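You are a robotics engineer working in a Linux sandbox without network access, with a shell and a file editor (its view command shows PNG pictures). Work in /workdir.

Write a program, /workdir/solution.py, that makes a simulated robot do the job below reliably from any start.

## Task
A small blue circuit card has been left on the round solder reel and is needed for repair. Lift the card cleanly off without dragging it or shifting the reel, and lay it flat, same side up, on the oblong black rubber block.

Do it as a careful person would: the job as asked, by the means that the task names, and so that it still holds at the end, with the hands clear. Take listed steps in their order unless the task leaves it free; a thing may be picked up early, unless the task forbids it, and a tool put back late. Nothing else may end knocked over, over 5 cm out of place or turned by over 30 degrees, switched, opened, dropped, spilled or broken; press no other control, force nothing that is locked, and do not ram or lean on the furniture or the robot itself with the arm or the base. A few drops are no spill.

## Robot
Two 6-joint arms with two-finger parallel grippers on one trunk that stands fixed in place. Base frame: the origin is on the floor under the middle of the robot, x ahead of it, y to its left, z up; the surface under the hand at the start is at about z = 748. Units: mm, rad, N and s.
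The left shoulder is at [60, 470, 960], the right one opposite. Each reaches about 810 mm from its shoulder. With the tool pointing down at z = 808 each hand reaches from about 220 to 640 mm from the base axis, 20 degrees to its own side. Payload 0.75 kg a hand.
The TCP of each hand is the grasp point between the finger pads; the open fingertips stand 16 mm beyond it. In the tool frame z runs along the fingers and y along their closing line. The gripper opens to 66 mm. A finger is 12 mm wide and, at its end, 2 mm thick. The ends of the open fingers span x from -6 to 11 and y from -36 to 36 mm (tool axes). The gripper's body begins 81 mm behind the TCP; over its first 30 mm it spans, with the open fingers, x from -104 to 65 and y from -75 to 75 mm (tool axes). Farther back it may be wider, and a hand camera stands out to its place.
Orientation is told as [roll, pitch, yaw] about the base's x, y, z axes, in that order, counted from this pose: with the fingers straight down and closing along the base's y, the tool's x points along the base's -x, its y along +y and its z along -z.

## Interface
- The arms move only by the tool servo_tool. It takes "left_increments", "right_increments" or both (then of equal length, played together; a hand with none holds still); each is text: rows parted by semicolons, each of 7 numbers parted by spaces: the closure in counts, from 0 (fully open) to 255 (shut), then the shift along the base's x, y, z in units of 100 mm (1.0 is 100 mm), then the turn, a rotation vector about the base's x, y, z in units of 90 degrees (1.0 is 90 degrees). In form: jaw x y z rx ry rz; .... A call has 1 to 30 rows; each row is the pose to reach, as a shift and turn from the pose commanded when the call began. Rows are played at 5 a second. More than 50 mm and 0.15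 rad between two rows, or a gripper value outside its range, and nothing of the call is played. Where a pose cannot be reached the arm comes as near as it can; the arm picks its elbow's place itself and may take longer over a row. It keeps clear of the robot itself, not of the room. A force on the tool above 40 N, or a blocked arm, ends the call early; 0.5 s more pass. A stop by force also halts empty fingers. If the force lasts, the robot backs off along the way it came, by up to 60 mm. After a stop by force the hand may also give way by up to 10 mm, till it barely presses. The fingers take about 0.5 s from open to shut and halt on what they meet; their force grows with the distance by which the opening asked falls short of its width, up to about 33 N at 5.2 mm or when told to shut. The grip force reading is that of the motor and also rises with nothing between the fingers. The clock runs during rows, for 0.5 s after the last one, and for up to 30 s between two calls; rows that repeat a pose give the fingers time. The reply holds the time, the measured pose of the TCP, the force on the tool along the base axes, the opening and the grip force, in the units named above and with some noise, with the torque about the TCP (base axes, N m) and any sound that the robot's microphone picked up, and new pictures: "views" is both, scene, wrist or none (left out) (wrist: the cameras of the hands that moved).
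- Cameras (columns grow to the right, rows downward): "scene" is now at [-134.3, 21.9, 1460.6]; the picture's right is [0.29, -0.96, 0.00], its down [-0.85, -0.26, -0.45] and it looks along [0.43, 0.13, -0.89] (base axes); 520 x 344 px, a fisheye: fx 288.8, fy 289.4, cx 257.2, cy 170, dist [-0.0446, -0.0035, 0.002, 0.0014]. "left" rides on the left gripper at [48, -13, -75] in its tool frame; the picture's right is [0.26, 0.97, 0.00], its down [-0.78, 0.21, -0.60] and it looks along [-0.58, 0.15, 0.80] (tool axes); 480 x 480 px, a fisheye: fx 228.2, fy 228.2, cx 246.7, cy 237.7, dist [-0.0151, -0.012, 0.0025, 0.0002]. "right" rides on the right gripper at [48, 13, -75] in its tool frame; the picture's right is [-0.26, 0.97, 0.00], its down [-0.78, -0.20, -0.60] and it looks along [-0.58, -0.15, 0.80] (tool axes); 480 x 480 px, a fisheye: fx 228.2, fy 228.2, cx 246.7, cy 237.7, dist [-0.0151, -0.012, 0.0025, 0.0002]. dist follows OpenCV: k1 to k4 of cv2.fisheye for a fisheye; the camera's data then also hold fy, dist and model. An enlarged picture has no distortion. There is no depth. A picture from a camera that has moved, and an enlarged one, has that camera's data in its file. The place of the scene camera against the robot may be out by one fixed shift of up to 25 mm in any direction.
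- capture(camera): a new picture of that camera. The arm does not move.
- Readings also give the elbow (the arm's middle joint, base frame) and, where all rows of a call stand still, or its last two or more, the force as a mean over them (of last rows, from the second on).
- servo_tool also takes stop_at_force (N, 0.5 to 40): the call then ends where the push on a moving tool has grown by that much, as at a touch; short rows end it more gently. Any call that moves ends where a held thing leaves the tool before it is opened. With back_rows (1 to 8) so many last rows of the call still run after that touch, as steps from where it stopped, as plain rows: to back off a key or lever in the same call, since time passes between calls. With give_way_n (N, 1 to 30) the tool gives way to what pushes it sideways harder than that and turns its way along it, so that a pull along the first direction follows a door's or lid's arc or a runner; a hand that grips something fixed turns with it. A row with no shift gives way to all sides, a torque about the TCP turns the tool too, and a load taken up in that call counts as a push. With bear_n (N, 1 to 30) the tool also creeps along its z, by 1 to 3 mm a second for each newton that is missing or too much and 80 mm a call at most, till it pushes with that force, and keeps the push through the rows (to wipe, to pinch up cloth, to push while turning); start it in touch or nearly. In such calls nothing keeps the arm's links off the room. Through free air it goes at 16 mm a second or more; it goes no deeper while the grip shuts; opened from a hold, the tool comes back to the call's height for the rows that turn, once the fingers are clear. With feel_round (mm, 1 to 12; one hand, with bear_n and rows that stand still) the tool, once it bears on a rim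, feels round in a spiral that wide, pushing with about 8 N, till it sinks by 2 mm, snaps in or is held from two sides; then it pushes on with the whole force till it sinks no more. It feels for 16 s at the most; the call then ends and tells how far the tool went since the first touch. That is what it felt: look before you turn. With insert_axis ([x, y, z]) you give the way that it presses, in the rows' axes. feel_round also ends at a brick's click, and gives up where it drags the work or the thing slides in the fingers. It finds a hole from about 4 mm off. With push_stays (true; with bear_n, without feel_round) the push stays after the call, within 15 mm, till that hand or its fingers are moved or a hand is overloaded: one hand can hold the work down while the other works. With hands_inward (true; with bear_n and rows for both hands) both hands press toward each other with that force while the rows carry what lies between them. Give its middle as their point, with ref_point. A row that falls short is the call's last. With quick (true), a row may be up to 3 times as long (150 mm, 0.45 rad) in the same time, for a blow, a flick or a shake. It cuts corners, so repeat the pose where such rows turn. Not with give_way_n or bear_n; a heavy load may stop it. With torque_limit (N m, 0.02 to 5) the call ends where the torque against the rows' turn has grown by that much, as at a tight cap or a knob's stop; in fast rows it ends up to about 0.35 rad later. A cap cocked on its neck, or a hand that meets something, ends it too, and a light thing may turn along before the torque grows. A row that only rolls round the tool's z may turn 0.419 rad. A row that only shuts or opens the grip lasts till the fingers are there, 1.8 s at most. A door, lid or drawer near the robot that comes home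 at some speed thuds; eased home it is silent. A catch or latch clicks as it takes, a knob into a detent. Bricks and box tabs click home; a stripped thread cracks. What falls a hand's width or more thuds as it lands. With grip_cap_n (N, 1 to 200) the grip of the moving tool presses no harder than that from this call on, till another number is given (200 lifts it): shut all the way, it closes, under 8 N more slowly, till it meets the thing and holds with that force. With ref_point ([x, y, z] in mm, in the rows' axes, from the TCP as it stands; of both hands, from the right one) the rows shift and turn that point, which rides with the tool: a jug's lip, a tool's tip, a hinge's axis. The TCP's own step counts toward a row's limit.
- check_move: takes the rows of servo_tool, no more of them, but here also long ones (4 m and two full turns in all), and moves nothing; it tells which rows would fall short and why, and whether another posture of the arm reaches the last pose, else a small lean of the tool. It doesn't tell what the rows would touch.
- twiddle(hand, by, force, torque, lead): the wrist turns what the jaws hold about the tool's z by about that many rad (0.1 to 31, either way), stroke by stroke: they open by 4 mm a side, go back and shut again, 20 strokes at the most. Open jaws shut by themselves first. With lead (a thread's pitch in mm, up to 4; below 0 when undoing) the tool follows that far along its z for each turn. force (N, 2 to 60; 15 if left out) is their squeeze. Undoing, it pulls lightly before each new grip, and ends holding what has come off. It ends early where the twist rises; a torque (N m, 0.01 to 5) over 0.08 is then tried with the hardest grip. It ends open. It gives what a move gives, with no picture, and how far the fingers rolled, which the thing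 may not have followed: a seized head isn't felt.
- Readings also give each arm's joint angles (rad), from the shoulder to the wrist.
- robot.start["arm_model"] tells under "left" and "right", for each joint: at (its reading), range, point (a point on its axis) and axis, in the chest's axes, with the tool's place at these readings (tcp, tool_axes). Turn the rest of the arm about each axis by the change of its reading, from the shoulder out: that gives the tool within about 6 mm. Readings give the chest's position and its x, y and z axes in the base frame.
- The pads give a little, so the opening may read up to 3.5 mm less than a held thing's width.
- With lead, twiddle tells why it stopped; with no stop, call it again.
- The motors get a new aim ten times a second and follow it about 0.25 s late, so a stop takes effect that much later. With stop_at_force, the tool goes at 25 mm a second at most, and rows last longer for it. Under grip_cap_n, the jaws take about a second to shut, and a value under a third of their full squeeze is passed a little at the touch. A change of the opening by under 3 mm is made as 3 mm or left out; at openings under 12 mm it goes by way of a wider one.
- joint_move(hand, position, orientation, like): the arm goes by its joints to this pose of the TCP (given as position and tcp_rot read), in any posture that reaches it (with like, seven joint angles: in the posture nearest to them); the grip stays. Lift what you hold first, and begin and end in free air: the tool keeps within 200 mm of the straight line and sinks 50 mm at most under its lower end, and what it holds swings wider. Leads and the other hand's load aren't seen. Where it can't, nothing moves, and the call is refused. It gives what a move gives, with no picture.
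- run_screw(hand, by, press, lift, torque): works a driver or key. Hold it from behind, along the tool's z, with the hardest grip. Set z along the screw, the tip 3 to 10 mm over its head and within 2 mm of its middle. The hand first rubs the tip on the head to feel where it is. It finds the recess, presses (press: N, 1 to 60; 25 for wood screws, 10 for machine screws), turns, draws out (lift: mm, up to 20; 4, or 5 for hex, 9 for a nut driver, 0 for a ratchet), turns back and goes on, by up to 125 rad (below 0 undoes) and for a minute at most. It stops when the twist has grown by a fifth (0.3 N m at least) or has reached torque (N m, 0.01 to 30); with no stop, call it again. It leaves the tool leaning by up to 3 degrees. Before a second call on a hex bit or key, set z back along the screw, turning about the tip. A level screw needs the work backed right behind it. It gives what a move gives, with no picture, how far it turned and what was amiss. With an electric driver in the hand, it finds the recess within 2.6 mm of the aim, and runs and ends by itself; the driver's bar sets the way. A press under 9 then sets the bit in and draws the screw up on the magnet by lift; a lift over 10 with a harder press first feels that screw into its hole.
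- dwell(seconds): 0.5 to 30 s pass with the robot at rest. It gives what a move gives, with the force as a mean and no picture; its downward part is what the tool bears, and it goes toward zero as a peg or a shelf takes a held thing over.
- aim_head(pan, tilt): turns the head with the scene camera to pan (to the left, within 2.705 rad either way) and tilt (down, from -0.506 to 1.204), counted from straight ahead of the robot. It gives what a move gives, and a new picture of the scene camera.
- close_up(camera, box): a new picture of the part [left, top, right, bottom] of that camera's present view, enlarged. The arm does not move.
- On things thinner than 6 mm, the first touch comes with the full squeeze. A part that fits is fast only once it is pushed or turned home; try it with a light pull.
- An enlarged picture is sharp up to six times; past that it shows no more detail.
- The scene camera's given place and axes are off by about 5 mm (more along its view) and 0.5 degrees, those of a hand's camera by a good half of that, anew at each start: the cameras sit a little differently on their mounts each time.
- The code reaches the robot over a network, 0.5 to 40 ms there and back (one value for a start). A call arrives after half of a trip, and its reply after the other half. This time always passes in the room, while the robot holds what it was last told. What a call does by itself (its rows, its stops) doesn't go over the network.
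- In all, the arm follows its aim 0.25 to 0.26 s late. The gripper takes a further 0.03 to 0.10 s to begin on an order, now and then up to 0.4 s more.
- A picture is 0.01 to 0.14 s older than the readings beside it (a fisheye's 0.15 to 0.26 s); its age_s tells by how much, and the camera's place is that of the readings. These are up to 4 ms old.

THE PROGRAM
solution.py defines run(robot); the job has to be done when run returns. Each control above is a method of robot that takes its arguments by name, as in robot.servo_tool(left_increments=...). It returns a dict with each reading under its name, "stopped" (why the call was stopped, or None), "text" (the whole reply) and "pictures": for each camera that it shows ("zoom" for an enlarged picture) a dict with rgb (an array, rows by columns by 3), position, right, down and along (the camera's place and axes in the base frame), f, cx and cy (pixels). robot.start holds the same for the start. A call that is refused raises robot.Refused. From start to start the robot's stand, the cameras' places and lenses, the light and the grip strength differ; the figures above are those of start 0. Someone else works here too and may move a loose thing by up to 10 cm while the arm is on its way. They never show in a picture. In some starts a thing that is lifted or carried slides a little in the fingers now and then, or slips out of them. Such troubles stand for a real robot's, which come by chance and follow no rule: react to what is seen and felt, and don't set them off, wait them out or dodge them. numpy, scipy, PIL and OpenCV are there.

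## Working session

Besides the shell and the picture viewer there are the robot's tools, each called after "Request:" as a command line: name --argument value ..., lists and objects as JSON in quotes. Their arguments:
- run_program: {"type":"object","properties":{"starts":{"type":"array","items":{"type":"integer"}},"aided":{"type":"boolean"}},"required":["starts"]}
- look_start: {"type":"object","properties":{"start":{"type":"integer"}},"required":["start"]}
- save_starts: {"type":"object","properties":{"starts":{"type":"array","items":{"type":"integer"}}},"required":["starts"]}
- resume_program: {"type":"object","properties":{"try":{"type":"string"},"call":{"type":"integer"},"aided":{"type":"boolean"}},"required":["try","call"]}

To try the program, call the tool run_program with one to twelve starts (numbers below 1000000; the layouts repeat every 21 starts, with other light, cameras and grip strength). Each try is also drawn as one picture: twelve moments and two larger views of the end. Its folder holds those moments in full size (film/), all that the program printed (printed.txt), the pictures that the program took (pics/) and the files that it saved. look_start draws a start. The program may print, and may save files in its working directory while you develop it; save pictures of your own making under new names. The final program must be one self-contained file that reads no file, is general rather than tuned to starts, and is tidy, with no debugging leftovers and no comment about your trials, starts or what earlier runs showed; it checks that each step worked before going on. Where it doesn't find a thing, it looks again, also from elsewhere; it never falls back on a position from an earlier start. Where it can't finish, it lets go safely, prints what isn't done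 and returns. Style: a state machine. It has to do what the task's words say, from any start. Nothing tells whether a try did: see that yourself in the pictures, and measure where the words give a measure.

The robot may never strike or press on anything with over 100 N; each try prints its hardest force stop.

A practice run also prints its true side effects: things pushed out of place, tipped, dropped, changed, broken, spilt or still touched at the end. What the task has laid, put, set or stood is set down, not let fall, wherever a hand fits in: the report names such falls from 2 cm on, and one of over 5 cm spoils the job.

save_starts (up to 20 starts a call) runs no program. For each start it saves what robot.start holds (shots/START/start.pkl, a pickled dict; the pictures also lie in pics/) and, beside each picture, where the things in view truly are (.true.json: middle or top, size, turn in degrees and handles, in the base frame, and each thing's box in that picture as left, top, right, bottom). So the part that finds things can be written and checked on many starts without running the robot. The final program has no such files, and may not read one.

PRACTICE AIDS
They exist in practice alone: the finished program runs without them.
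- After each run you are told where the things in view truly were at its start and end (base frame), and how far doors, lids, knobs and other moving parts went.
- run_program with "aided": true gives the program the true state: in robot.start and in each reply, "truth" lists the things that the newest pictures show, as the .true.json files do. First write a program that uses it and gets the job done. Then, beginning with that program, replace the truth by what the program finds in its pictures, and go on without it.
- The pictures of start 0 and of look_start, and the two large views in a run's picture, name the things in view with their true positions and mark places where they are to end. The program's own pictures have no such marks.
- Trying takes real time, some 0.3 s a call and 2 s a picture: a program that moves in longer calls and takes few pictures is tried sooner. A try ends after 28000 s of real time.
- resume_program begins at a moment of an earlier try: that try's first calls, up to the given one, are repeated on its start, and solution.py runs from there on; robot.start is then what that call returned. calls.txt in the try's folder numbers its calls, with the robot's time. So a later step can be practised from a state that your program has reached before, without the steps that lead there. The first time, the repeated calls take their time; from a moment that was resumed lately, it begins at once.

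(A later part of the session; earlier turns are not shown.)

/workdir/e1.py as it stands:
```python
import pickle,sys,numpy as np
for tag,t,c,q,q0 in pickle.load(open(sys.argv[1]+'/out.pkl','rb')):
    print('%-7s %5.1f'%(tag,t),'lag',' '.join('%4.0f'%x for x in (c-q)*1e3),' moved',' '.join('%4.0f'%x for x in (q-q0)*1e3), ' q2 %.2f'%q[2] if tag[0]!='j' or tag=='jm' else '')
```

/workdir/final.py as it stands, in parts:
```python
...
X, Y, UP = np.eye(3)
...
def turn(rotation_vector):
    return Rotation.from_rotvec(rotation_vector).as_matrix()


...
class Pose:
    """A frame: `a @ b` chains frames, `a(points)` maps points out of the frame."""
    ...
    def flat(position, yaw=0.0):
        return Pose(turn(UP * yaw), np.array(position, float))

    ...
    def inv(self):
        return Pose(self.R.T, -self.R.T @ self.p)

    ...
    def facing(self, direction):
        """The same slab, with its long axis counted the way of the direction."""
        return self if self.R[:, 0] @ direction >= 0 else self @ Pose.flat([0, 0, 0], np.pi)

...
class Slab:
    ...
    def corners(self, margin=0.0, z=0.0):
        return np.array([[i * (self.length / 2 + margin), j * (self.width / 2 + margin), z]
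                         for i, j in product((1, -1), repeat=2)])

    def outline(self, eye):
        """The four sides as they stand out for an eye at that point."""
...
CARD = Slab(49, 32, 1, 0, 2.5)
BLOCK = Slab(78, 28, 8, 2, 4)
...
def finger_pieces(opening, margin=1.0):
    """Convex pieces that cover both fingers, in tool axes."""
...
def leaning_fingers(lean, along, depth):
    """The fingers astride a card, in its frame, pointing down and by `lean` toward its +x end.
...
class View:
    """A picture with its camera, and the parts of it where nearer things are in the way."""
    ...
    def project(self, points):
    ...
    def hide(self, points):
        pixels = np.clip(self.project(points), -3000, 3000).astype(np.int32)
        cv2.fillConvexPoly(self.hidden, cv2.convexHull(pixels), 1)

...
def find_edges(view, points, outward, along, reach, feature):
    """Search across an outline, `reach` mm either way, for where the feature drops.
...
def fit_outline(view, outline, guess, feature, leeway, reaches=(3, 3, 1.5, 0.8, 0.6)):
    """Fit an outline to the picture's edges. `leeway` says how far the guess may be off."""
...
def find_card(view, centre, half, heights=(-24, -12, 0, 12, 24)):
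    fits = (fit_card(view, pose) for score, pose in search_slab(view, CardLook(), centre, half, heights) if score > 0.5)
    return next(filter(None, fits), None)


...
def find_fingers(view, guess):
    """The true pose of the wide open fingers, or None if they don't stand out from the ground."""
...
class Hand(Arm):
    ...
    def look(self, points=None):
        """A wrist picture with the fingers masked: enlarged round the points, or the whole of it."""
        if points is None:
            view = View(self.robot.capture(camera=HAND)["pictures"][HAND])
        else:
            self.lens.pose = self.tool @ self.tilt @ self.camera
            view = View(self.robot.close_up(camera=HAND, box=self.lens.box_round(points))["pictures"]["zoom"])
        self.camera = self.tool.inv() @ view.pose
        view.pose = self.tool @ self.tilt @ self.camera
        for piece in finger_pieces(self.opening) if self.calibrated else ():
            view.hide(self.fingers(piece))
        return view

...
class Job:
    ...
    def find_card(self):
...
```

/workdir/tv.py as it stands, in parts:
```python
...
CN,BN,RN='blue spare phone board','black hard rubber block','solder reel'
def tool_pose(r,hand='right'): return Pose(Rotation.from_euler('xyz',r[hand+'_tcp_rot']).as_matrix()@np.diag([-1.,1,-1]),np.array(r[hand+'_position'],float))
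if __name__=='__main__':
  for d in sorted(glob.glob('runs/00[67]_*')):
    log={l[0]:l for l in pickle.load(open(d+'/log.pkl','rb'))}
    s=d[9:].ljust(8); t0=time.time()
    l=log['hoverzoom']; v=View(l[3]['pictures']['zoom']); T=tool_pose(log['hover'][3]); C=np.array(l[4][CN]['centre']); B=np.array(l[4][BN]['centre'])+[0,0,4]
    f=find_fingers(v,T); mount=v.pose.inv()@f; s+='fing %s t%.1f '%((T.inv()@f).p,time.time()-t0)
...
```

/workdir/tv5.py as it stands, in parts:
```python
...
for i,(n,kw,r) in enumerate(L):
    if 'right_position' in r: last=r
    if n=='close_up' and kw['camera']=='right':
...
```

```bash
cd /workdir && python3 e1.py runs/013_start0
```

```text
jm        1.8 lag   -4   -9  -10    7  -10    0  moved  -92  190 -202  258 -252 1461  q2 0.99
down      2.9 lag   -3   -7   -0    6   -6   -1  moved  -30  258  105   51 -357 -143  q2 1.10
jaw42     4.0 lag   -3  -10   -1    4   -5   -5  moved    0    3    0    2   -1    4 
jaw35     5.2 lag   -2  -13   -1    5   -8   -3  moved   -1    3   -0   -0    3   -2 
jaw0      7.9 lag   -2  -14   -4    3    1   -3  moved    0    1    4    2   -9    0 
jaw42     9.0 lag   -2  -14   -5    3    1   -3  moved   -0    0    0   -0    0   -0 
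B        10.1 lag    1   -7  -16    4    1   -3  moved  156  142 -270  -17  132   29  q2 0.83
A        11.1 lag   -3  -51    4    3   -8   -1  moved -155 -105  261   17 -123  -31  q2 1.09
B        12.1 lag    1   -3  -24    2    9    2  moved  155  101 -253  -15  114   26  q2 0.84
A        13.1 lag   -3  -51    4    9   -5   -1  moved -154 -100  253   10 -118  -26  q2 1.09
B        14.2 lag    2  -11   -8    0   -5   -2  moved  153  108 -269   -8  132   30  q2 0.82
j2+10    14.9 lag    2  -15    4    2   -3   -2  moved    1    4   -2   -1   -2   -0 
j2+10    15.6 lag    1  -15   -6    2    5   -2  moved    0    0   20    0   -8   -0 
j2+10    16.4 lag    1  -16  -11    2    6   -2  moved    0    1   15   -0   -1    0 
j2+10    17.1 lag    1  -16   -0    2   -2    2  moved    0   -0   -1    0    8   -4 
j2-10    17.8 lag    1  -15  -11    2   -1    2  moved    0   -1    1   -0   -1    0 
j2-10    18.6 lag    1  -16   -7    3   -3    0  moved    0    1  -14   -2    1    2 
j2-10    19.3 lag    1  -15  -19    3    1    2  moved   -0   -1    2    0   -4   -2 
j2-10    20.0 lag    1  -15  -16    3    0    0  moved    0    0  -13    0    1    2 
j2-10    20.8 lag    0  -15   -4    3   -5    0  moved    1   -0  -22    0    5    0 
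j2-10    21.5 lag   -0  -15  -14    5   -5    0  moved    0   -0   -0   -2   -0    0 
j2-10    22.2 lag    0  -15   -4    3   -8    0  moved   -1   -0  -20    2    3   -0 
j2-10    22.9 lag    0  -16   -7    1    2    2  moved    0    1   -6    2  -10   -2 
j2+10    23.7 lag    1  -17   -1    0   -3    2  moved   -0    1    4    1    5   -0 
j2+10    24.4 lag    1  -17    1    1   -3    2  moved    0   -0    7   -1    0   -0 
j2+10    25.1 lag   -0  -17   -1    1    0    2  moved    1    0   13    0   -3    0 
j2+10    25.9 lag    0  -18   -5    1    2    2  moved   -0    1   14   -0   -2   -0 
j4+10    26.6 lag    1  -17   -8    1    4    2  moved   -0   -1    3   -0    8    0 
j4+10    27.3 lag    0  -17   -8    1    5    0  moved    0    0   -0    0    9    2 
j4+10    28.1 lag    0  -18   -6    1    6   -2  moved   -0    1   -2   -0    9    2 
j4+10    28.8 lag    0  -18   -8    1    8    0  moved   -0   -0    2   -0    9   -2 
j4-10    29.5 lag    0  -18   -8    1   -2    0  moved    0   -0    0    0    0    0 
j4-10    30.3 lag    0  -18   -4    2   -8    0  moved    0   -0   -3   -1   -4    0 
j4-10    31.0 lag    0  -18   -4    2   -9    0  moved   -0    0   -0   -0   -9   -0 
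j4-10    31.7 lag    0  -18   -5    2   -9   -2  moved   -0    0    0   -0  -10    2 
j4-10    32.5 lag    0  -19   -8    4   -0    4  moved    0    1    3   -2  -19   -6 
j4-10    33.2 lag    0  -19  -11    2    4    4  moved   -0   -0    3    2  -14   -0 
j4-10    33.9 lag    0  -19  -10    2    1    0  moved    0    0   -1   -0   -7    4 
j4-10    34.6 lag   -0  -19  -11    1   -6    4  moved    0   -1    1    1   -3   -4 
j4+10    35.4 lag   -0  -19  -10    1    1    4  moved   -0    0   -1   -0    3    0 
j4+10    36.1 lag   -0  -19  -10    6    5    0  moved    0   -0   -0   -5    6    4 
j4+10    36.8 lag   -0  -19   -9    2   11    0  moved    0    0   -0    4    4   -0 
j4+10    37.6 lag   -0  -19  -10    2   13   -2  moved   -0    0    0   -0    7    2 
j1+10    38.3 lag    0   -9  -11    2    3    2  moved   -0   -0    1    0   10   -4 
j1+10    39.0 lag    0   -7   -9    1    1    0  moved   -0    9   -2    1    2    2 
j1+10    39.8 lag    0   -7  -11    1    6    2  moved   -0   10    2   -0   -4   -2 
j1+10    40.5 lag    0  -10   -9    2   -3    0  moved    0   13   -2   -1    9    2 
j1-10    41.2 lag   -0  -21   -5    4   -5    0  moved    0    1   -4   -2    2    0 
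j1-10    42.0 lag   -0  -31   -5    4   -5    0  moved    0   -0   -0    0    0    0 
j1-10    42.7 lag   -0  -41   -4    1   -6    0  moved   -0    0   -1    3    1   -0 
j1-10    43.4 lag   -0  -51   -3    1   -6    0  moved   -0   -0   -0    0   -0    0 
j1-10    44.1 lag   -0  -56   -2    1   -6    2  moved    0   -5   -1   -0    0   -2 
j1-10    44.9 lag   -0  -53   -2    1   -5    4  moved   -0  -13    0    0   -2   -2 
j1-10    45.6 lag    0  -50   -2    1   -2   -2  moved   -0  -13    0    0   -2    6 
j1-10    46.3 lag   -0  -54   -3    6   -2   -2  moved    0   -6    0   -5   -0   -0 
j1+10    47.1 lag   -0  -44   -4    4    0   -3  moved    0   -1    1    2   -2    1 
j1+10    47.8 lag   -0  -34   -6    2    3   -2  moved   -0    1    2    2   -3   -1 
j1+10    48.5 lag   -0  -23   -5    2   -4   -2  moved    0   -2   -1    0    7    0 
j1+10    49.2 lag    0  -13   -6    1   -1    0  moved   -0    1    1    1   -4   -2 
```

```bash
cd /workdir && cat > tv6.py <<'EOF'
from tv import *
import sys
def load(d):
    L=pickle.load(open(d+'/log.pkl','rb')); T={}; last=None
    for i,(n,kw,r) in enumerate(L):
        if 'right_position' in r: last=r
        for t in r.get('truth',[]): T[t['name']]=t
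        if n=='close_up' and kw['camera']=='right': yield i,View(r['pictures']['zoom']),last,dict(T)
def edges(v,outline,pose,feature,im,k):
    sides=outline(pose.inv()(v.pose.p)); pts,out,al=(np.concatenate([np.broadcast_to(s[i],s[0].shape) for s in sides]) for i in range(3))
    e,n,found,vis=find_edges(v,pose(pts),out@pose.R.T,al@pose.R.T,0.8,feature)
    for u,f,s in zip(e,found,vis):
        if s: cv2.circle(im,tuple(np.int32(np.round((u*k+(k-1)/2)*8))),8,(0,255,255) if f else (255,0,255),-1,cv2.LINE_AA,3)
    for u in v.project(pose(pts)): cv2.circle(im,tuple(np.int32(np.round((u*k+(k-1)/2)*8))),4,(0,255,0),-1,cv2.LINE_AA,3)
if __name__=='__main__':
  ims=[]; mount=None
  for i,v,last,T in load('runs/011_start0'):
    if i==10: mount=v.pose.inv()@find_fingers(v,tool_pose(last))
    if i<32: continue
    C=np.array(T[CN]['centre']); B=np.array(T[BN]['centre'])+[0,0,4]
    for p in finger_pieces(31.4): v.hide((v.pose@mount)(p))
    c=find_card(v,C,60)
    if c is None: c=(v.pose@mount)@leaning_fingers(.32,19.2,.5).inv()
    spin=turn(np.cross(c.R[:,2],UP)); W=Pose(spin,c.p-spin@c.p); v.pose=W@v.pose; c=W@c
    v.hide(c(CARD.corners(0.7)))
    f=fit_outline(v,BLOCK.outline,Pose.flat(B+c.p-C,np.radians(101)),greyness,[5,5,15,.002,.002,.1])
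    print(i,'card-block',c.p-f.pose.p,'true',C-B,f.agreeing,f.in_view,np.degrees(f.pose.yaw-c.facing(Y).yaw))
    im=cv2.resize(cv2.convertScaleAbs(v.rgb.astype(np.uint8)[...,::-1],alpha=1.5),None,fx=2,fy=2); im[cv2.resize(v.hidden,None,fx=2,fy=2)>0,2]//=2
    edges(v,BLOCK.outline,f.pose,greyness,im,2); ims.append(im[160:900,270:750])
  cv2.imwrite('v/a.png',np.hstack(ims[-3:]))
EOF
python3 tv6.py
```

```text
32 card-block [ 13.22 -61.27  42.01] true [ 12. -62.  41.] [21. 21. 71. 71.] [21. 21. 71. 71.] -1.7209470402324125
35 card-block [-0.73 -5.18  4.69] true [-1. -6.  2.] [21. 21. 17. 11.] [21. 21. 17. 11.] 0.6191427909751246
37 card-block [ 1.86  1.99 11.57] true [1. 1. 9.] [21. 21. 13. 11.] [21. 21. 13. 11.] 0.6601456440720407
39 card-block [ 0.07 -2.89  6.83] true [ 1. -2.  8.] [21. 21. 16. 14.] [21. 21. 16. 14.] 0.949284179319429
41 card-block [0.43 1.43 8.11] true [ 0. -1.  8.] [21. 21.  6. 13.] [21. 21. 16. 13.] 0.36325304485313953
```

View /workdir/v/a.png

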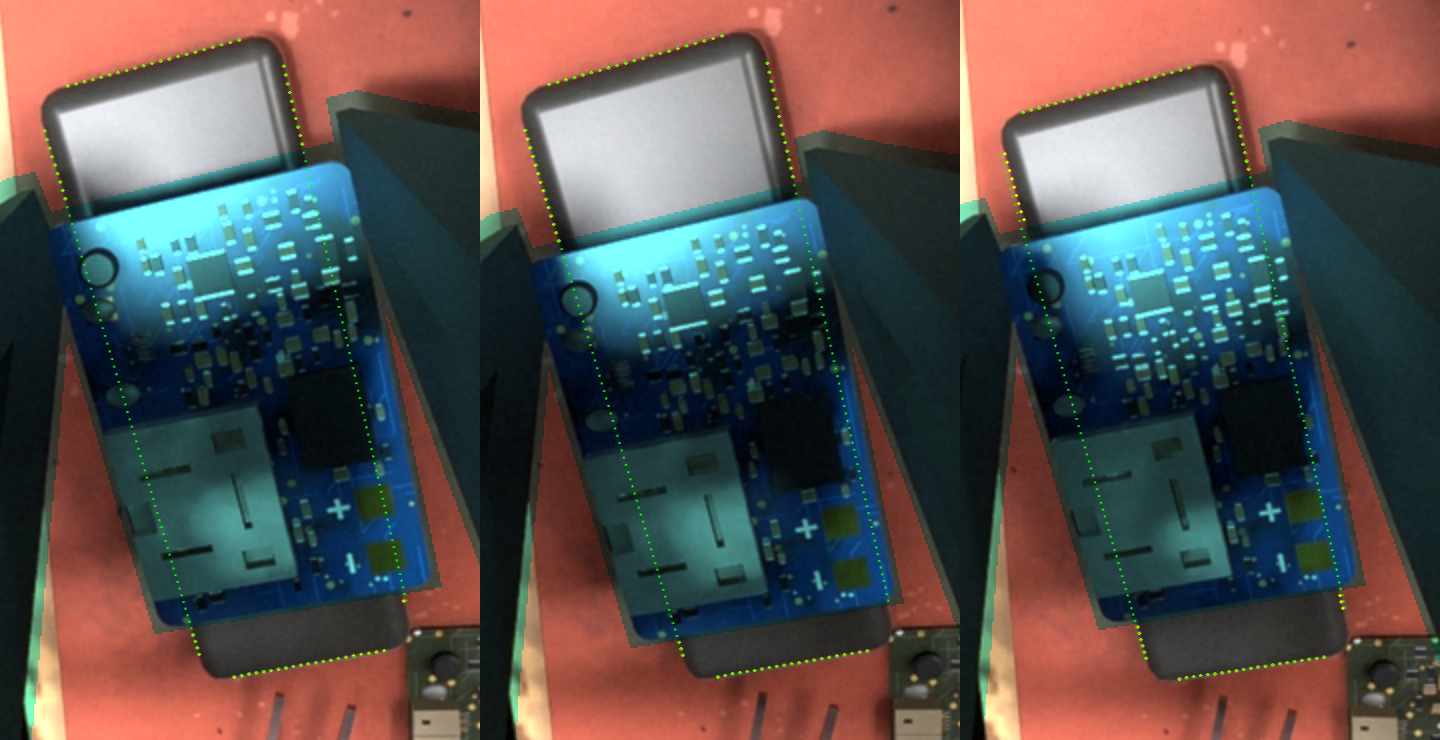

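```bash
cd /workdir && cat build.sh && cat src/1_geometry.py && cat src/2_vision.py
```

```text
#!/bin/bash
cd /workdir
cat src/1_geometry.py src/2_vision.py src/3_arm.py src/4_job.py > final.py
if [ "$1" = final ]; then cp final.py solution.py; else cat final.py src/debug.py $1 > solution.py; fi
python3 -m py_compile solution.py && wc -l solution.py
"""Lift the blue circuit card off the solder reel and lay it flat on the black rubber block.

The right hand takes the card by its two long edges where it overhangs the reel. The arm is soft
and its readings are off, so every fine step is steered by the wrist camera, which sees the
fingers, the card and the block in one picture. Units are mm, rad and N.
"""
from collections import Counter
from dataclasses import dataclass
from enum import Enum, auto
from itertools import product

import cv2
import numpy as np
from scipy.spatial.transform import Rotation

# ------------------------------------------------------------------------------------ geometry

X, Y, UP = np.eye(3)


def unit(v):
    return v / np.linalg.norm(v, axis=-1, keepdims=True)


def turn(rotation_vector):
    return Rotation.from_rotvec(rotation_vector).as_matrix()


def turn_of(matrix):
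    return Rotation.from_matrix(matrix).as_rotvec()


@dataclass
class Pose:
    """A frame: `a @ b` chains frames, `a(points)` maps points out of the frame."""
    R: np.ndarray
    p: np.ndarray

    @staticmethod
    def from_axes(axes, position):
        u, _, v = np.linalg.svd(np.array(axes, float).T)
        return Pose(u @ v, np.array(position, float))

    @staticmethod
    def flat(position, yaw=0.0):
        return Pose(turn(UP * yaw), np.array(position, float))

    def __matmul__(self, other):
        return Pose(self.R @ other.R, self(other.p))

    def __call__(self, points):
        return np.asarray(points, float) @ self.R.T + self.p

    def inv(self):
        return Pose(self.R.T, -self.R.T @ self.p)

    def moved(self, shift, spin=(0, 0, 0)):
        """Shifted along and turned about the outer axes."""
        return Pose(turn(spin) @ self.R, self.p + shift)

    def way_to(self, other):
        """The shift and turn that lead to the other pose, as six numbers."""
        return np.r_[other.p - self.p, turn_of(other.R @ self.R.T)]

    def facing(self, direction):
        """The same slab, with its long axis counted the way of the direction."""
        return self if self.R[:, 0] @ direction >= 0 else self @ Pose.flat([0, 0, 0], np.pi)

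    @property
    def yaw(self):
        return np.arctan2(self.R[1, 0], self.R[0, 0])

    @property
    def slope(self):
        return np.arccos(np.clip(self.R[2, 2], -1, 1))


@dataclass
class Slab:
    """A flat oblong thing. Its frame is in the middle of its top, with x along its length."""
    length: float
    width: float
    thickness: float
    edge_radius: float
    corner_radius: float

    def corners(self, margin=0.0, z=0.0):
        return np.array([[i * (self.length / 2 + margin), j * (self.width / 2 + margin), z]
                         for i, j in product((1, -1), repeat=2)])

    def outline(self, eye):
        """The four sides as they stand out for an eye at that point."""
        half, radius = np.array([self.length, self.width]) / 2, self.edge_radius
        sides = []
        for axis, sign in product((0, 1), (1, -1)):
            outward, along = np.eye(3)[axis] * sign, np.eye(3)[1 - axis]
            flank_shows = eye @ outward > half[axis] - radius
            base = outward * (half[axis] - radius) + UP * (radius - self.thickness if flank_shows else -radius)
            normal = unit(np.cross(along, eye - base))
            normal *= np.sign(normal @ outward)
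            span = half[1 - axis] - self.corner_radius
            steps = np.linspace(-span, span, int(2 * span) + 1)[:, None]
            sides.append((base + radius * normal + steps * along, normal, along))
        return sides


CARD = Slab(49, 32, 1, 0, 2.5)
BLOCK = Slab(78, 28, 8, 2, 4)
REEL_RADIUS = 22.5
LABEL_RADIUS = 20.5

FULL_OPENING = 66.0
TIP_FRONT, TIP_BACK, TIP_Z = 8.0, -2.0, 16.0    # corners of a fingertip, in tool axes
BACK_FLARE = np.radians(20)                     # a finger widens by this angle behind its tip


def label_outline(_eye):
    """The rim of the reel's round label."""
    angles = np.arange(0, 2 * np.pi, 1 / LABEL_RADIUS)
    outward = np.stack([np.cos(angles), np.sin(angles), 0 * angles], 1)
    return [(LABEL_RADIUS * outward, outward, np.cross(UP, outward))]


def finger_outline(_eye):
    """The tip, back edge and front edge of each wide open finger, in tool axes."""
    sides = []
    for sign in (1, -1):
        y = sign * FULL_OPENING / 2
        for corner, along, steps, outward in (
                ([TIP_FRONT, y, TIP_Z], -X, np.arange(1, 9.1, 0.5), -sign * Y),
                ([TIP_BACK, y, TIP_Z], [-0.34, sign * 0.1, -0.94], np.arange(1, 23), -sign * Y),
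                ([TIP_FRONT, y + sign * 1.5, TIP_Z], [0.17, sign * 0.42, -0.89], np.arange(1, 23), X)):
            along = unit(np.array(along))
            sides.append((corner + steps[:, None] * along, outward, along))
    return sides


def finger_pieces(opening, margin=1.0):
    """Convex pieces that cover both fingers, in tool axes."""
    for sign, bottom in product((1, -1), range(0, 70, 10)):
        yield [[tip + flare * h + np.sign(flare) * margin, sign * (opening / 2 + face + bulge * h),
                TIP_Z - (h or -margin)]
               for h in (bottom, bottom + 10)
               for tip, flare in ((TIP_FRONT, 0.19), (TIP_BACK, -0.36))
               for face, bulge in ((-margin / 2, 0.1), (1.5 + margin, 0.48))]


def leaning_fingers(lean, along, depth):
    """The fingers astride a card, in its frame, pointing down and by `lean` toward its +x end.

    The lowest corner of their tips is at x = along, and `depth` below the card's underside.
    """
    cos, sin = np.cos(lean), np.sin(lean)
    axes = np.array([[cos, 0, sin], [0, -1, 0], [sin, 0, -cos]]).T
    return Pose(axes, np.array([along, 0, -CARD.thickness - depth]) - axes @ [TIP_BACK, 0, TIP_Z])


# -------------------------------------------------------------------------------------- vision

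class View:
    """A picture with its camera, and the parts of it where nearer things are in the way."""

    def __init__(self, picture):
        self.rgb = picture["rgb"].astype(np.float32)
        self.pose = Pose.from_axes([picture[axis] for axis in ("right", "down", "along")], picture["position"])
        self.focal = np.array([picture["f"], picture.get("fy", picture["f"])])
        self.centre = np.array([picture["cx"], picture["cy"]])
        self.fisheye = picture["dist"] if picture.get("model") == "fisheye" else None
        self.hidden = np.zeros(self.rgb.shape[:2], np.uint8)

    def project(self, points):
        local = self.pose.inv()(points)
        if self.fisheye is None:
            return self.centre + self.focal * local[..., :2] / np.maximum(local[..., 2:], 1e-3)
        radius = np.hypot(local[..., 0], local[..., 1])
        angle = np.arctan2(radius, local[..., 2])
        bent = angle * (1 + sum(k * angle ** (2 * i + 2) for i, k in enumerate(self.fisheye)))
        return self.centre + self.focal * local[..., :2] * (bent / np.maximum(radius, 1e-9))[..., None]

    def sample(self, pixels):
        """The colours at a 2-d array of pixels, and which of them are in plain view."""
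        pixels = np.clip(pixels, -1e4, 1e4).astype(np.float32)
        rgb = cv2.remap(self.rgb, pixels, None, cv2.INTER_LINEAR, borderMode=cv2.BORDER_REPLICATE)
        return rgb, cv2.remap(self.hidden, pixels, None, cv2.INTER_NEAREST, borderValue=1) == 0

    def plan(self, frame, half_x, half_y, step):
        """A view from straight above of the frame's xy plane."""
        x, y = np.meshgrid(*(np.linspace(-half, half, 2 * int(half / step) + 1) for half in (half_x, half_y)))
        return self.sample(self.project(frame(np.stack([x, y, 0 * x], -1))))

    def hide(self, points):
        pixels = np.clip(self.project(points), -3000, 3000).astype(np.int32)
        cv2.fillConvexPoly(self.hidden, cv2.convexHull(pixels), 1)

    def box_round(self, points):
        """A square within the picture that takes in the points."""
        pixels, size = self.project(points), np.array(self.hidden.shape[::-1])
        half = np.clip(np.ptp(pixels, axis=0).max() / 2, 40, 150)
        middle = np.clip((pixels.min(0) + pixels.max(0)) / 2, half, size - half)
        return [int(edge) for edge in (*(middle - half), *(middle + half))]


def blueness(rgb):
    return (rgb[..., 2] - rgb[..., :2].max(-1)) / (rgb.max(-1) + 15)


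def greenness(rgb):
    return (rgb[..., 1] - rgb[..., ::2].max(-1)) / (rgb.max(-1) + 15)


def greyness(rgb):
    return (rgb.min(-1) - rgb.max(-1)) / (rgb.max(-1) + 15)


def darkness(rgb):
    return -0.5 * np.log(rgb.max(-1) + 15)


def fine_detail(rgb):
    light = np.log(rgb.mean(-1) + 20)
    return np.clip(abs(light - cv2.medianBlur(light, 5)) / 0.08, 0, 1)


def find_edges(view, points, outward, along, reach, feature):
    """Search across an outline, `reach` mm either way, for where the feature drops.

    Gives the edges' pixels, their normals (mm per pixel), and which were found and were in view.
    """
    pixels = view.project(points)
    tangent = view.project(points + along) - pixels
    scale = np.median(np.linalg.norm(tangent, axis=1))
    tangent = unit(tangent)
    normal = np.stack([-tangent[:, 1], tangent[:, 0]], 1)
    normal *= np.sign(((view.project(points + outward) - pixels) * normal).sum(1))[:, None]

    def strips(offsets):
        grid = pixels[:, None] + offsets[..., None] * normal[:, None]
        samples = [view.sample(grid + tangent[:, None] * aside * scale) for aside in (-0.33, 0, 0.33)]
        return np.mean([rgb for rgb, _ in samples], 0), samples[1][1]

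    step = 0.5
    blur = round(max(2.0, 0.55 * scale) / step)
    span = int(np.ceil(max(reach * scale, 1.5) / step))
    rgb, seen = strips(np.arange(-span - 2 * blur, span + 2 * blur + 1)[None] * step)
    value = feature(cv2.blur(rgb, (blur | 1, 1)))
    tried = np.arange(-span, span + 1)
    inner, outer = tried + span + blur, tried + span + 3 * blur
    drop = (value[:, inner] - value[:, outer]) * (seen[:, inner] & seen[:, outer])
    best = np.argmax(drop * (1 - 0.3 * (tried / span) ** 2), 1)
    offset = tried[best] * step
    for _ in range(2):
        rgb, _ = strips(offset[:, None] + np.arange(-blur, blur + 1) * step)
        beyond = rgb[:, -2:].mean(1, keepdims=True)
        contrast = rgb[:, :2].mean(1, keepdims=True) - beyond
        inside = np.clip(((rgb - beyond) * contrast).sum(2) / ((contrast ** 2).sum(2) + 1), 0, 1)
        offset = offset + (inside.sum(1) - blur - 0.5) * step
    in_view = seen[:, inner[span]] & seen[:, outer[span]]
    found = in_view & (drop[np.arange(len(points)), best] > 0.06)
    return pixels + offset[:, None] * normal, normal / scale, found, in_view


@dataclass
class Fit:
    """A fitted pose with, for each side, the edge points in view and those that bear it out."""
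    pose: Pose
    in_view: np.ndarray
    agreeing: np.ndarray

    def holds(self, share, sides):
        """Whether so many sides are each borne out by that share of their points."""
        return np.sum((self.agreeing >= 5) & (self.agreeing >= share * self.in_view)) >= sides


def fit_outline(view, outline, guess, feature, leeway, reaches=(3, 3, 1.5, 0.8, 0.6)):
    """Fit an outline to the picture's edges. `leeway` says how far the guess may be off."""
    pose, stiffness = guess, 1 / np.square(leeway)
    probes = np.diag([0.01] * 3 + [1e-4] * 3)
    for reach in reaches:
        sides = outline(pose.inv()(view.pose.p))
        points, outward, along = (np.concatenate([np.broadcast_to(side[i], side[0].shape) for side in sides])
                                  for i in range(3))
        edges, normals, found, in_view = find_edges(view, pose(points), outward @ pose.R.T, along @ pose.R.T,
                                                    reach, feature)

        def miss(trial):
            return ((view.project(trial(points)) - edges) * normals).sum(1)

        for _ in range(6):
            error = miss(pose)
            slopes = np.stack([(miss(pose.moved(d[:3], d[3:])) - error) / d.sum() for d in probes], 1)
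            weight = found / (1 + (error / max(0.12, reach / 5)) ** 2) / 0.3 ** 2
            change = -np.linalg.solve(slopes.T @ (slopes * weight[:, None]) + np.diag(stiffness),
                                      slopes.T @ (weight * error) + stiffness * guess.way_to(pose))
            pose = pose.moved(change[:3], change[3:])
    side_of = np.repeat(np.arange(len(sides)), [len(side[0]) for side in sides])
    return Fit(pose, np.bincount(side_of, in_view), np.bincount(side_of, found & (abs(miss(pose)) < 0.35)))


def rim_step(rims, cap):
    """How much the first channel drops across each side, from -1 to 1, for the mean and worst side."""
    steps = [np.clip(inner[..., 0] / (inner[..., -1] + 0.05) - outer[..., 0] / (outer[..., -1] + 0.05), -cap, cap)
             * np.minimum(inner[..., -1], outer[..., -1]) / cap for inner, outer in rims]
    return np.mean(steps, 0), np.min(steps, 0)


class CardLook:
    """Blue and full of small parts. From afar, the reel's green label beside it tells it too."""
    slab = CARD

    def __init__(self, label_weight=0.0):
        self.label_weight = label_weight

    @staticmethod
    def channels(rgb):
        return [np.clip(blueness(rgb), -0.4, 0.15), np.clip((blueness(rgb) - 0.02) / 0.2, 0, 1),
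                np.clip((greenness(rgb) - 0.15) / 0.15, 0, 1), fine_detail(rgb)]

    def score(self, inside, rims):
        mean, worst = rim_step(rims, 0.4)
        around = np.max([outer for _, outer in rims], 0)
        blue = np.minimum(inside[..., 1] / 0.45, 1) - around[..., 1]
        label = np.minimum(around[..., 2] / 0.4, 1) - 3 * inside[..., 2]
        detail = np.minimum(inside[..., 3] / 0.4, 1)
        return 0.7 * mean + 0.3 * worst + 0.6 * blue + 0.4 * (detail - 1) + self.label_weight * label


class BlockLook:
    """Plain, not bright and with little colour, on a coloured ground."""
    slab = BLOCK

    @staticmethod
    def channels(rgb):
        unlike = (np.clip((rgb.max(-1) - 170) / 50, 0, 1) + np.clip((-greyness(rgb) - 0.22) / 0.15, 0, 1)
                  + 0.5 * fine_detail(rgb))
        return [np.clip(greyness(rgb), -0.45, -0.15), unlike]

    @staticmethod
    def score(inside, rims):
        mean, worst = rim_step(rims, 0.25)
        return 0.6 * mean + 0.4 * worst - inside[..., 1] / (inside[..., -1] + 0.05)


def box_mean(image, width, height, dx=0.0, dy=0.0):
    mean = cv2.blur(image, (int(width) | 1, int(height) | 1), borderType=cv2.BORDER_CONSTANT)
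    return cv2.warpAffine(mean, np.float32([[1, 0, -dx], [0, 1, -dy]]), image.shape[1::-1])


def search_slab(view, look, centre, half, heights=(0,), step=1.5):
    """The likeliest flat places of a slab within `half` of the centre, as (score, pose), best first."""
    eye, cells = view.pose.p, int(half / step)
    size, length, width = 2 * cells + 1, look.slab.length / step, look.slab.width / step
    band = max(1, round(3 / step))
    gap = band / 2 + 0.7
    found = []
    for height in heights:
        middle = centre + (centre - eye) * height / (centre[2] - eye[2])
        rgb, seen = (cv2.resize(layer.astype(np.float32), (size, size), interpolation=cv2.INTER_AREA)
                     for layer in view.plan(Pose.flat(middle), (cells + 0.5) * step, (cells + 0.5) * step, step / 2))
        layers = np.dstack([channel * seen for channel in look.channels(rgb)] + [seen]).astype(np.float32)
        for degrees in range(0, 180, 6):
            turned = cv2.warpAffine(layers, cv2.getRotationMatrix2D((cells, cells), degrees, 1), (size, size))
            rims = [[box_mean(turned, band, width - 3, dx=sign * (length / 2 + g)) for g in (-gap, gap)]
                    for sign in (1, -1)]
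            rims += [[box_mean(turned, length - 3, band, dy=sign * (width / 2 + g)) for g in (-gap, gap)]
                     for sign in (1, -1)]
            score = look.score(box_mean(turned, length - 2, width - 2), rims).astype(np.float32)
            for _ in range(2):
                _, best, _, (x, y) = cv2.minMaxLoc(score)
                offset = Pose.flat([(x - cells) * step, (y - cells) * step, 0])
                found.append((best, Pose.flat(middle, np.radians(degrees)) @ offset))
                cv2.circle(score, (x, y), int(length / 2), -9, -1)
    distinct = []
    for score, pose in sorted(found, key=lambda entry: -entry[0]):
        if all(np.linalg.norm(np.cross(unit(other.p - eye), pose.p - eye)) > look.slab.width / 2
               for _, other in distinct):
            distinct.append((score, pose))
    return distinct[:3]


def fit_card(view, guess, slope=0.08):
    """The card's pose near the guess, or None if no blue card shows there."""
    fit = fit_outline(view, CARD.outline, guess, lambda rgb: np.maximum(blueness(rgb), -0.15),
                      [5, 5, 15, slope, slope, 0.1])
    rgb, seen = view.plan(fit.pose, CARD.length / 2 - 1, CARD.width / 2 - 1, 0.5)
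    blue = np.mean(seen & (blueness(rgb) > 0.1)) > 0.12
    return fit.pose if blue and fit.holds(0.6, 3) and fit.holds(0.3, 4) else None


def fit_block(view, guess):
    """The pose of the level block near the guess, or None."""
    fit = fit_outline(view, BLOCK.outline, Pose.flat(guess.p, guess.yaw), greyness, [5, 5, 15, 0.002, 0.002, 0.1])
    return fit.pose if fit.holds(0.6, 3) and fit.holds(0.3, 4) else None


def find_card(view, centre, half, heights=(-24, -12, 0, 12, 24)):
    fits = (fit_card(view, pose) for score, pose in search_slab(view, CardLook(), centre, half, heights) if score > 0.5)
    return next(filter(None, fits), None)


def find_block(view, centre, half, heights=(-12, 0, 12)):
    fits = (fit_block(view, pose) for score, pose in search_slab(view, BlockLook(), centre, half, heights) if score > 0.3)
    return next(filter(None, fits), None)


def find_reel(view, card):
    """The middle of the reel under the card, from the part of its label that shows, or None."""
    view.hide(card(CARD.corners(0.5)))
    top = card @ Pose.flat(-UP * CARD.thickness)
    (points, outward, _), = label_outline(None)
    steps = np.arange(-30, 31.0)
    middles = np.array([[x, y, 0] for x, y in product(steps, steps)])
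    (inner, inner_seen), (outer, outer_seen) = (
        view.sample(view.project(top(middles[:, None] + points[::2] + d * outward[::2]))) for d in (-1, 1))
    drop = np.clip(greenness(inner), 0, 0.3) - np.clip(greenness(outer), 0, 0.3)
    guess = top @ Pose.flat(middles[np.argmax((drop * (inner_seen & outer_seen)).sum(1))])
    fit = fit_outline(view, label_outline, guess, lambda rgb: np.maximum(greenness(rgb), 0),
                      [3, 3, 0.01, 1e-4, 1e-4, 1e-4], reaches=(1.2, 0.8))
    return fit.pose.p if fit.agreeing[0] >= 25 else None


def find_fingers(view, guess):
    """The true pose of the wide open fingers, or None if they don't stand out from the ground."""
    points, outward = (np.concatenate([np.broadcast_to(side[i], side[0].shape) for side in finger_outline(None)])[::3]
                       for i in range(2))
    shifts = np.array(list(product(np.arange(-10, 10.1, 0.8), repeat=3)))
    inner, outer = (darkness(view.sample(view.project(guess(shifts[:, None] + points + d * outward)))[0])
                    for d in (-0.9, 0.9))
    best = guess @ Pose.flat(shifts[np.argmax(np.clip(inner - outer, -0.3, 0.3).mean(1))])
    fit = fit_outline(view, finger_outline, best, darkness, [5, 5, 5, 0.004, 0.004, 0.004], reaches=(1.2, 0.8, 0.6))
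    return fit.pose if fit.holds(0.7, 5) else None
```

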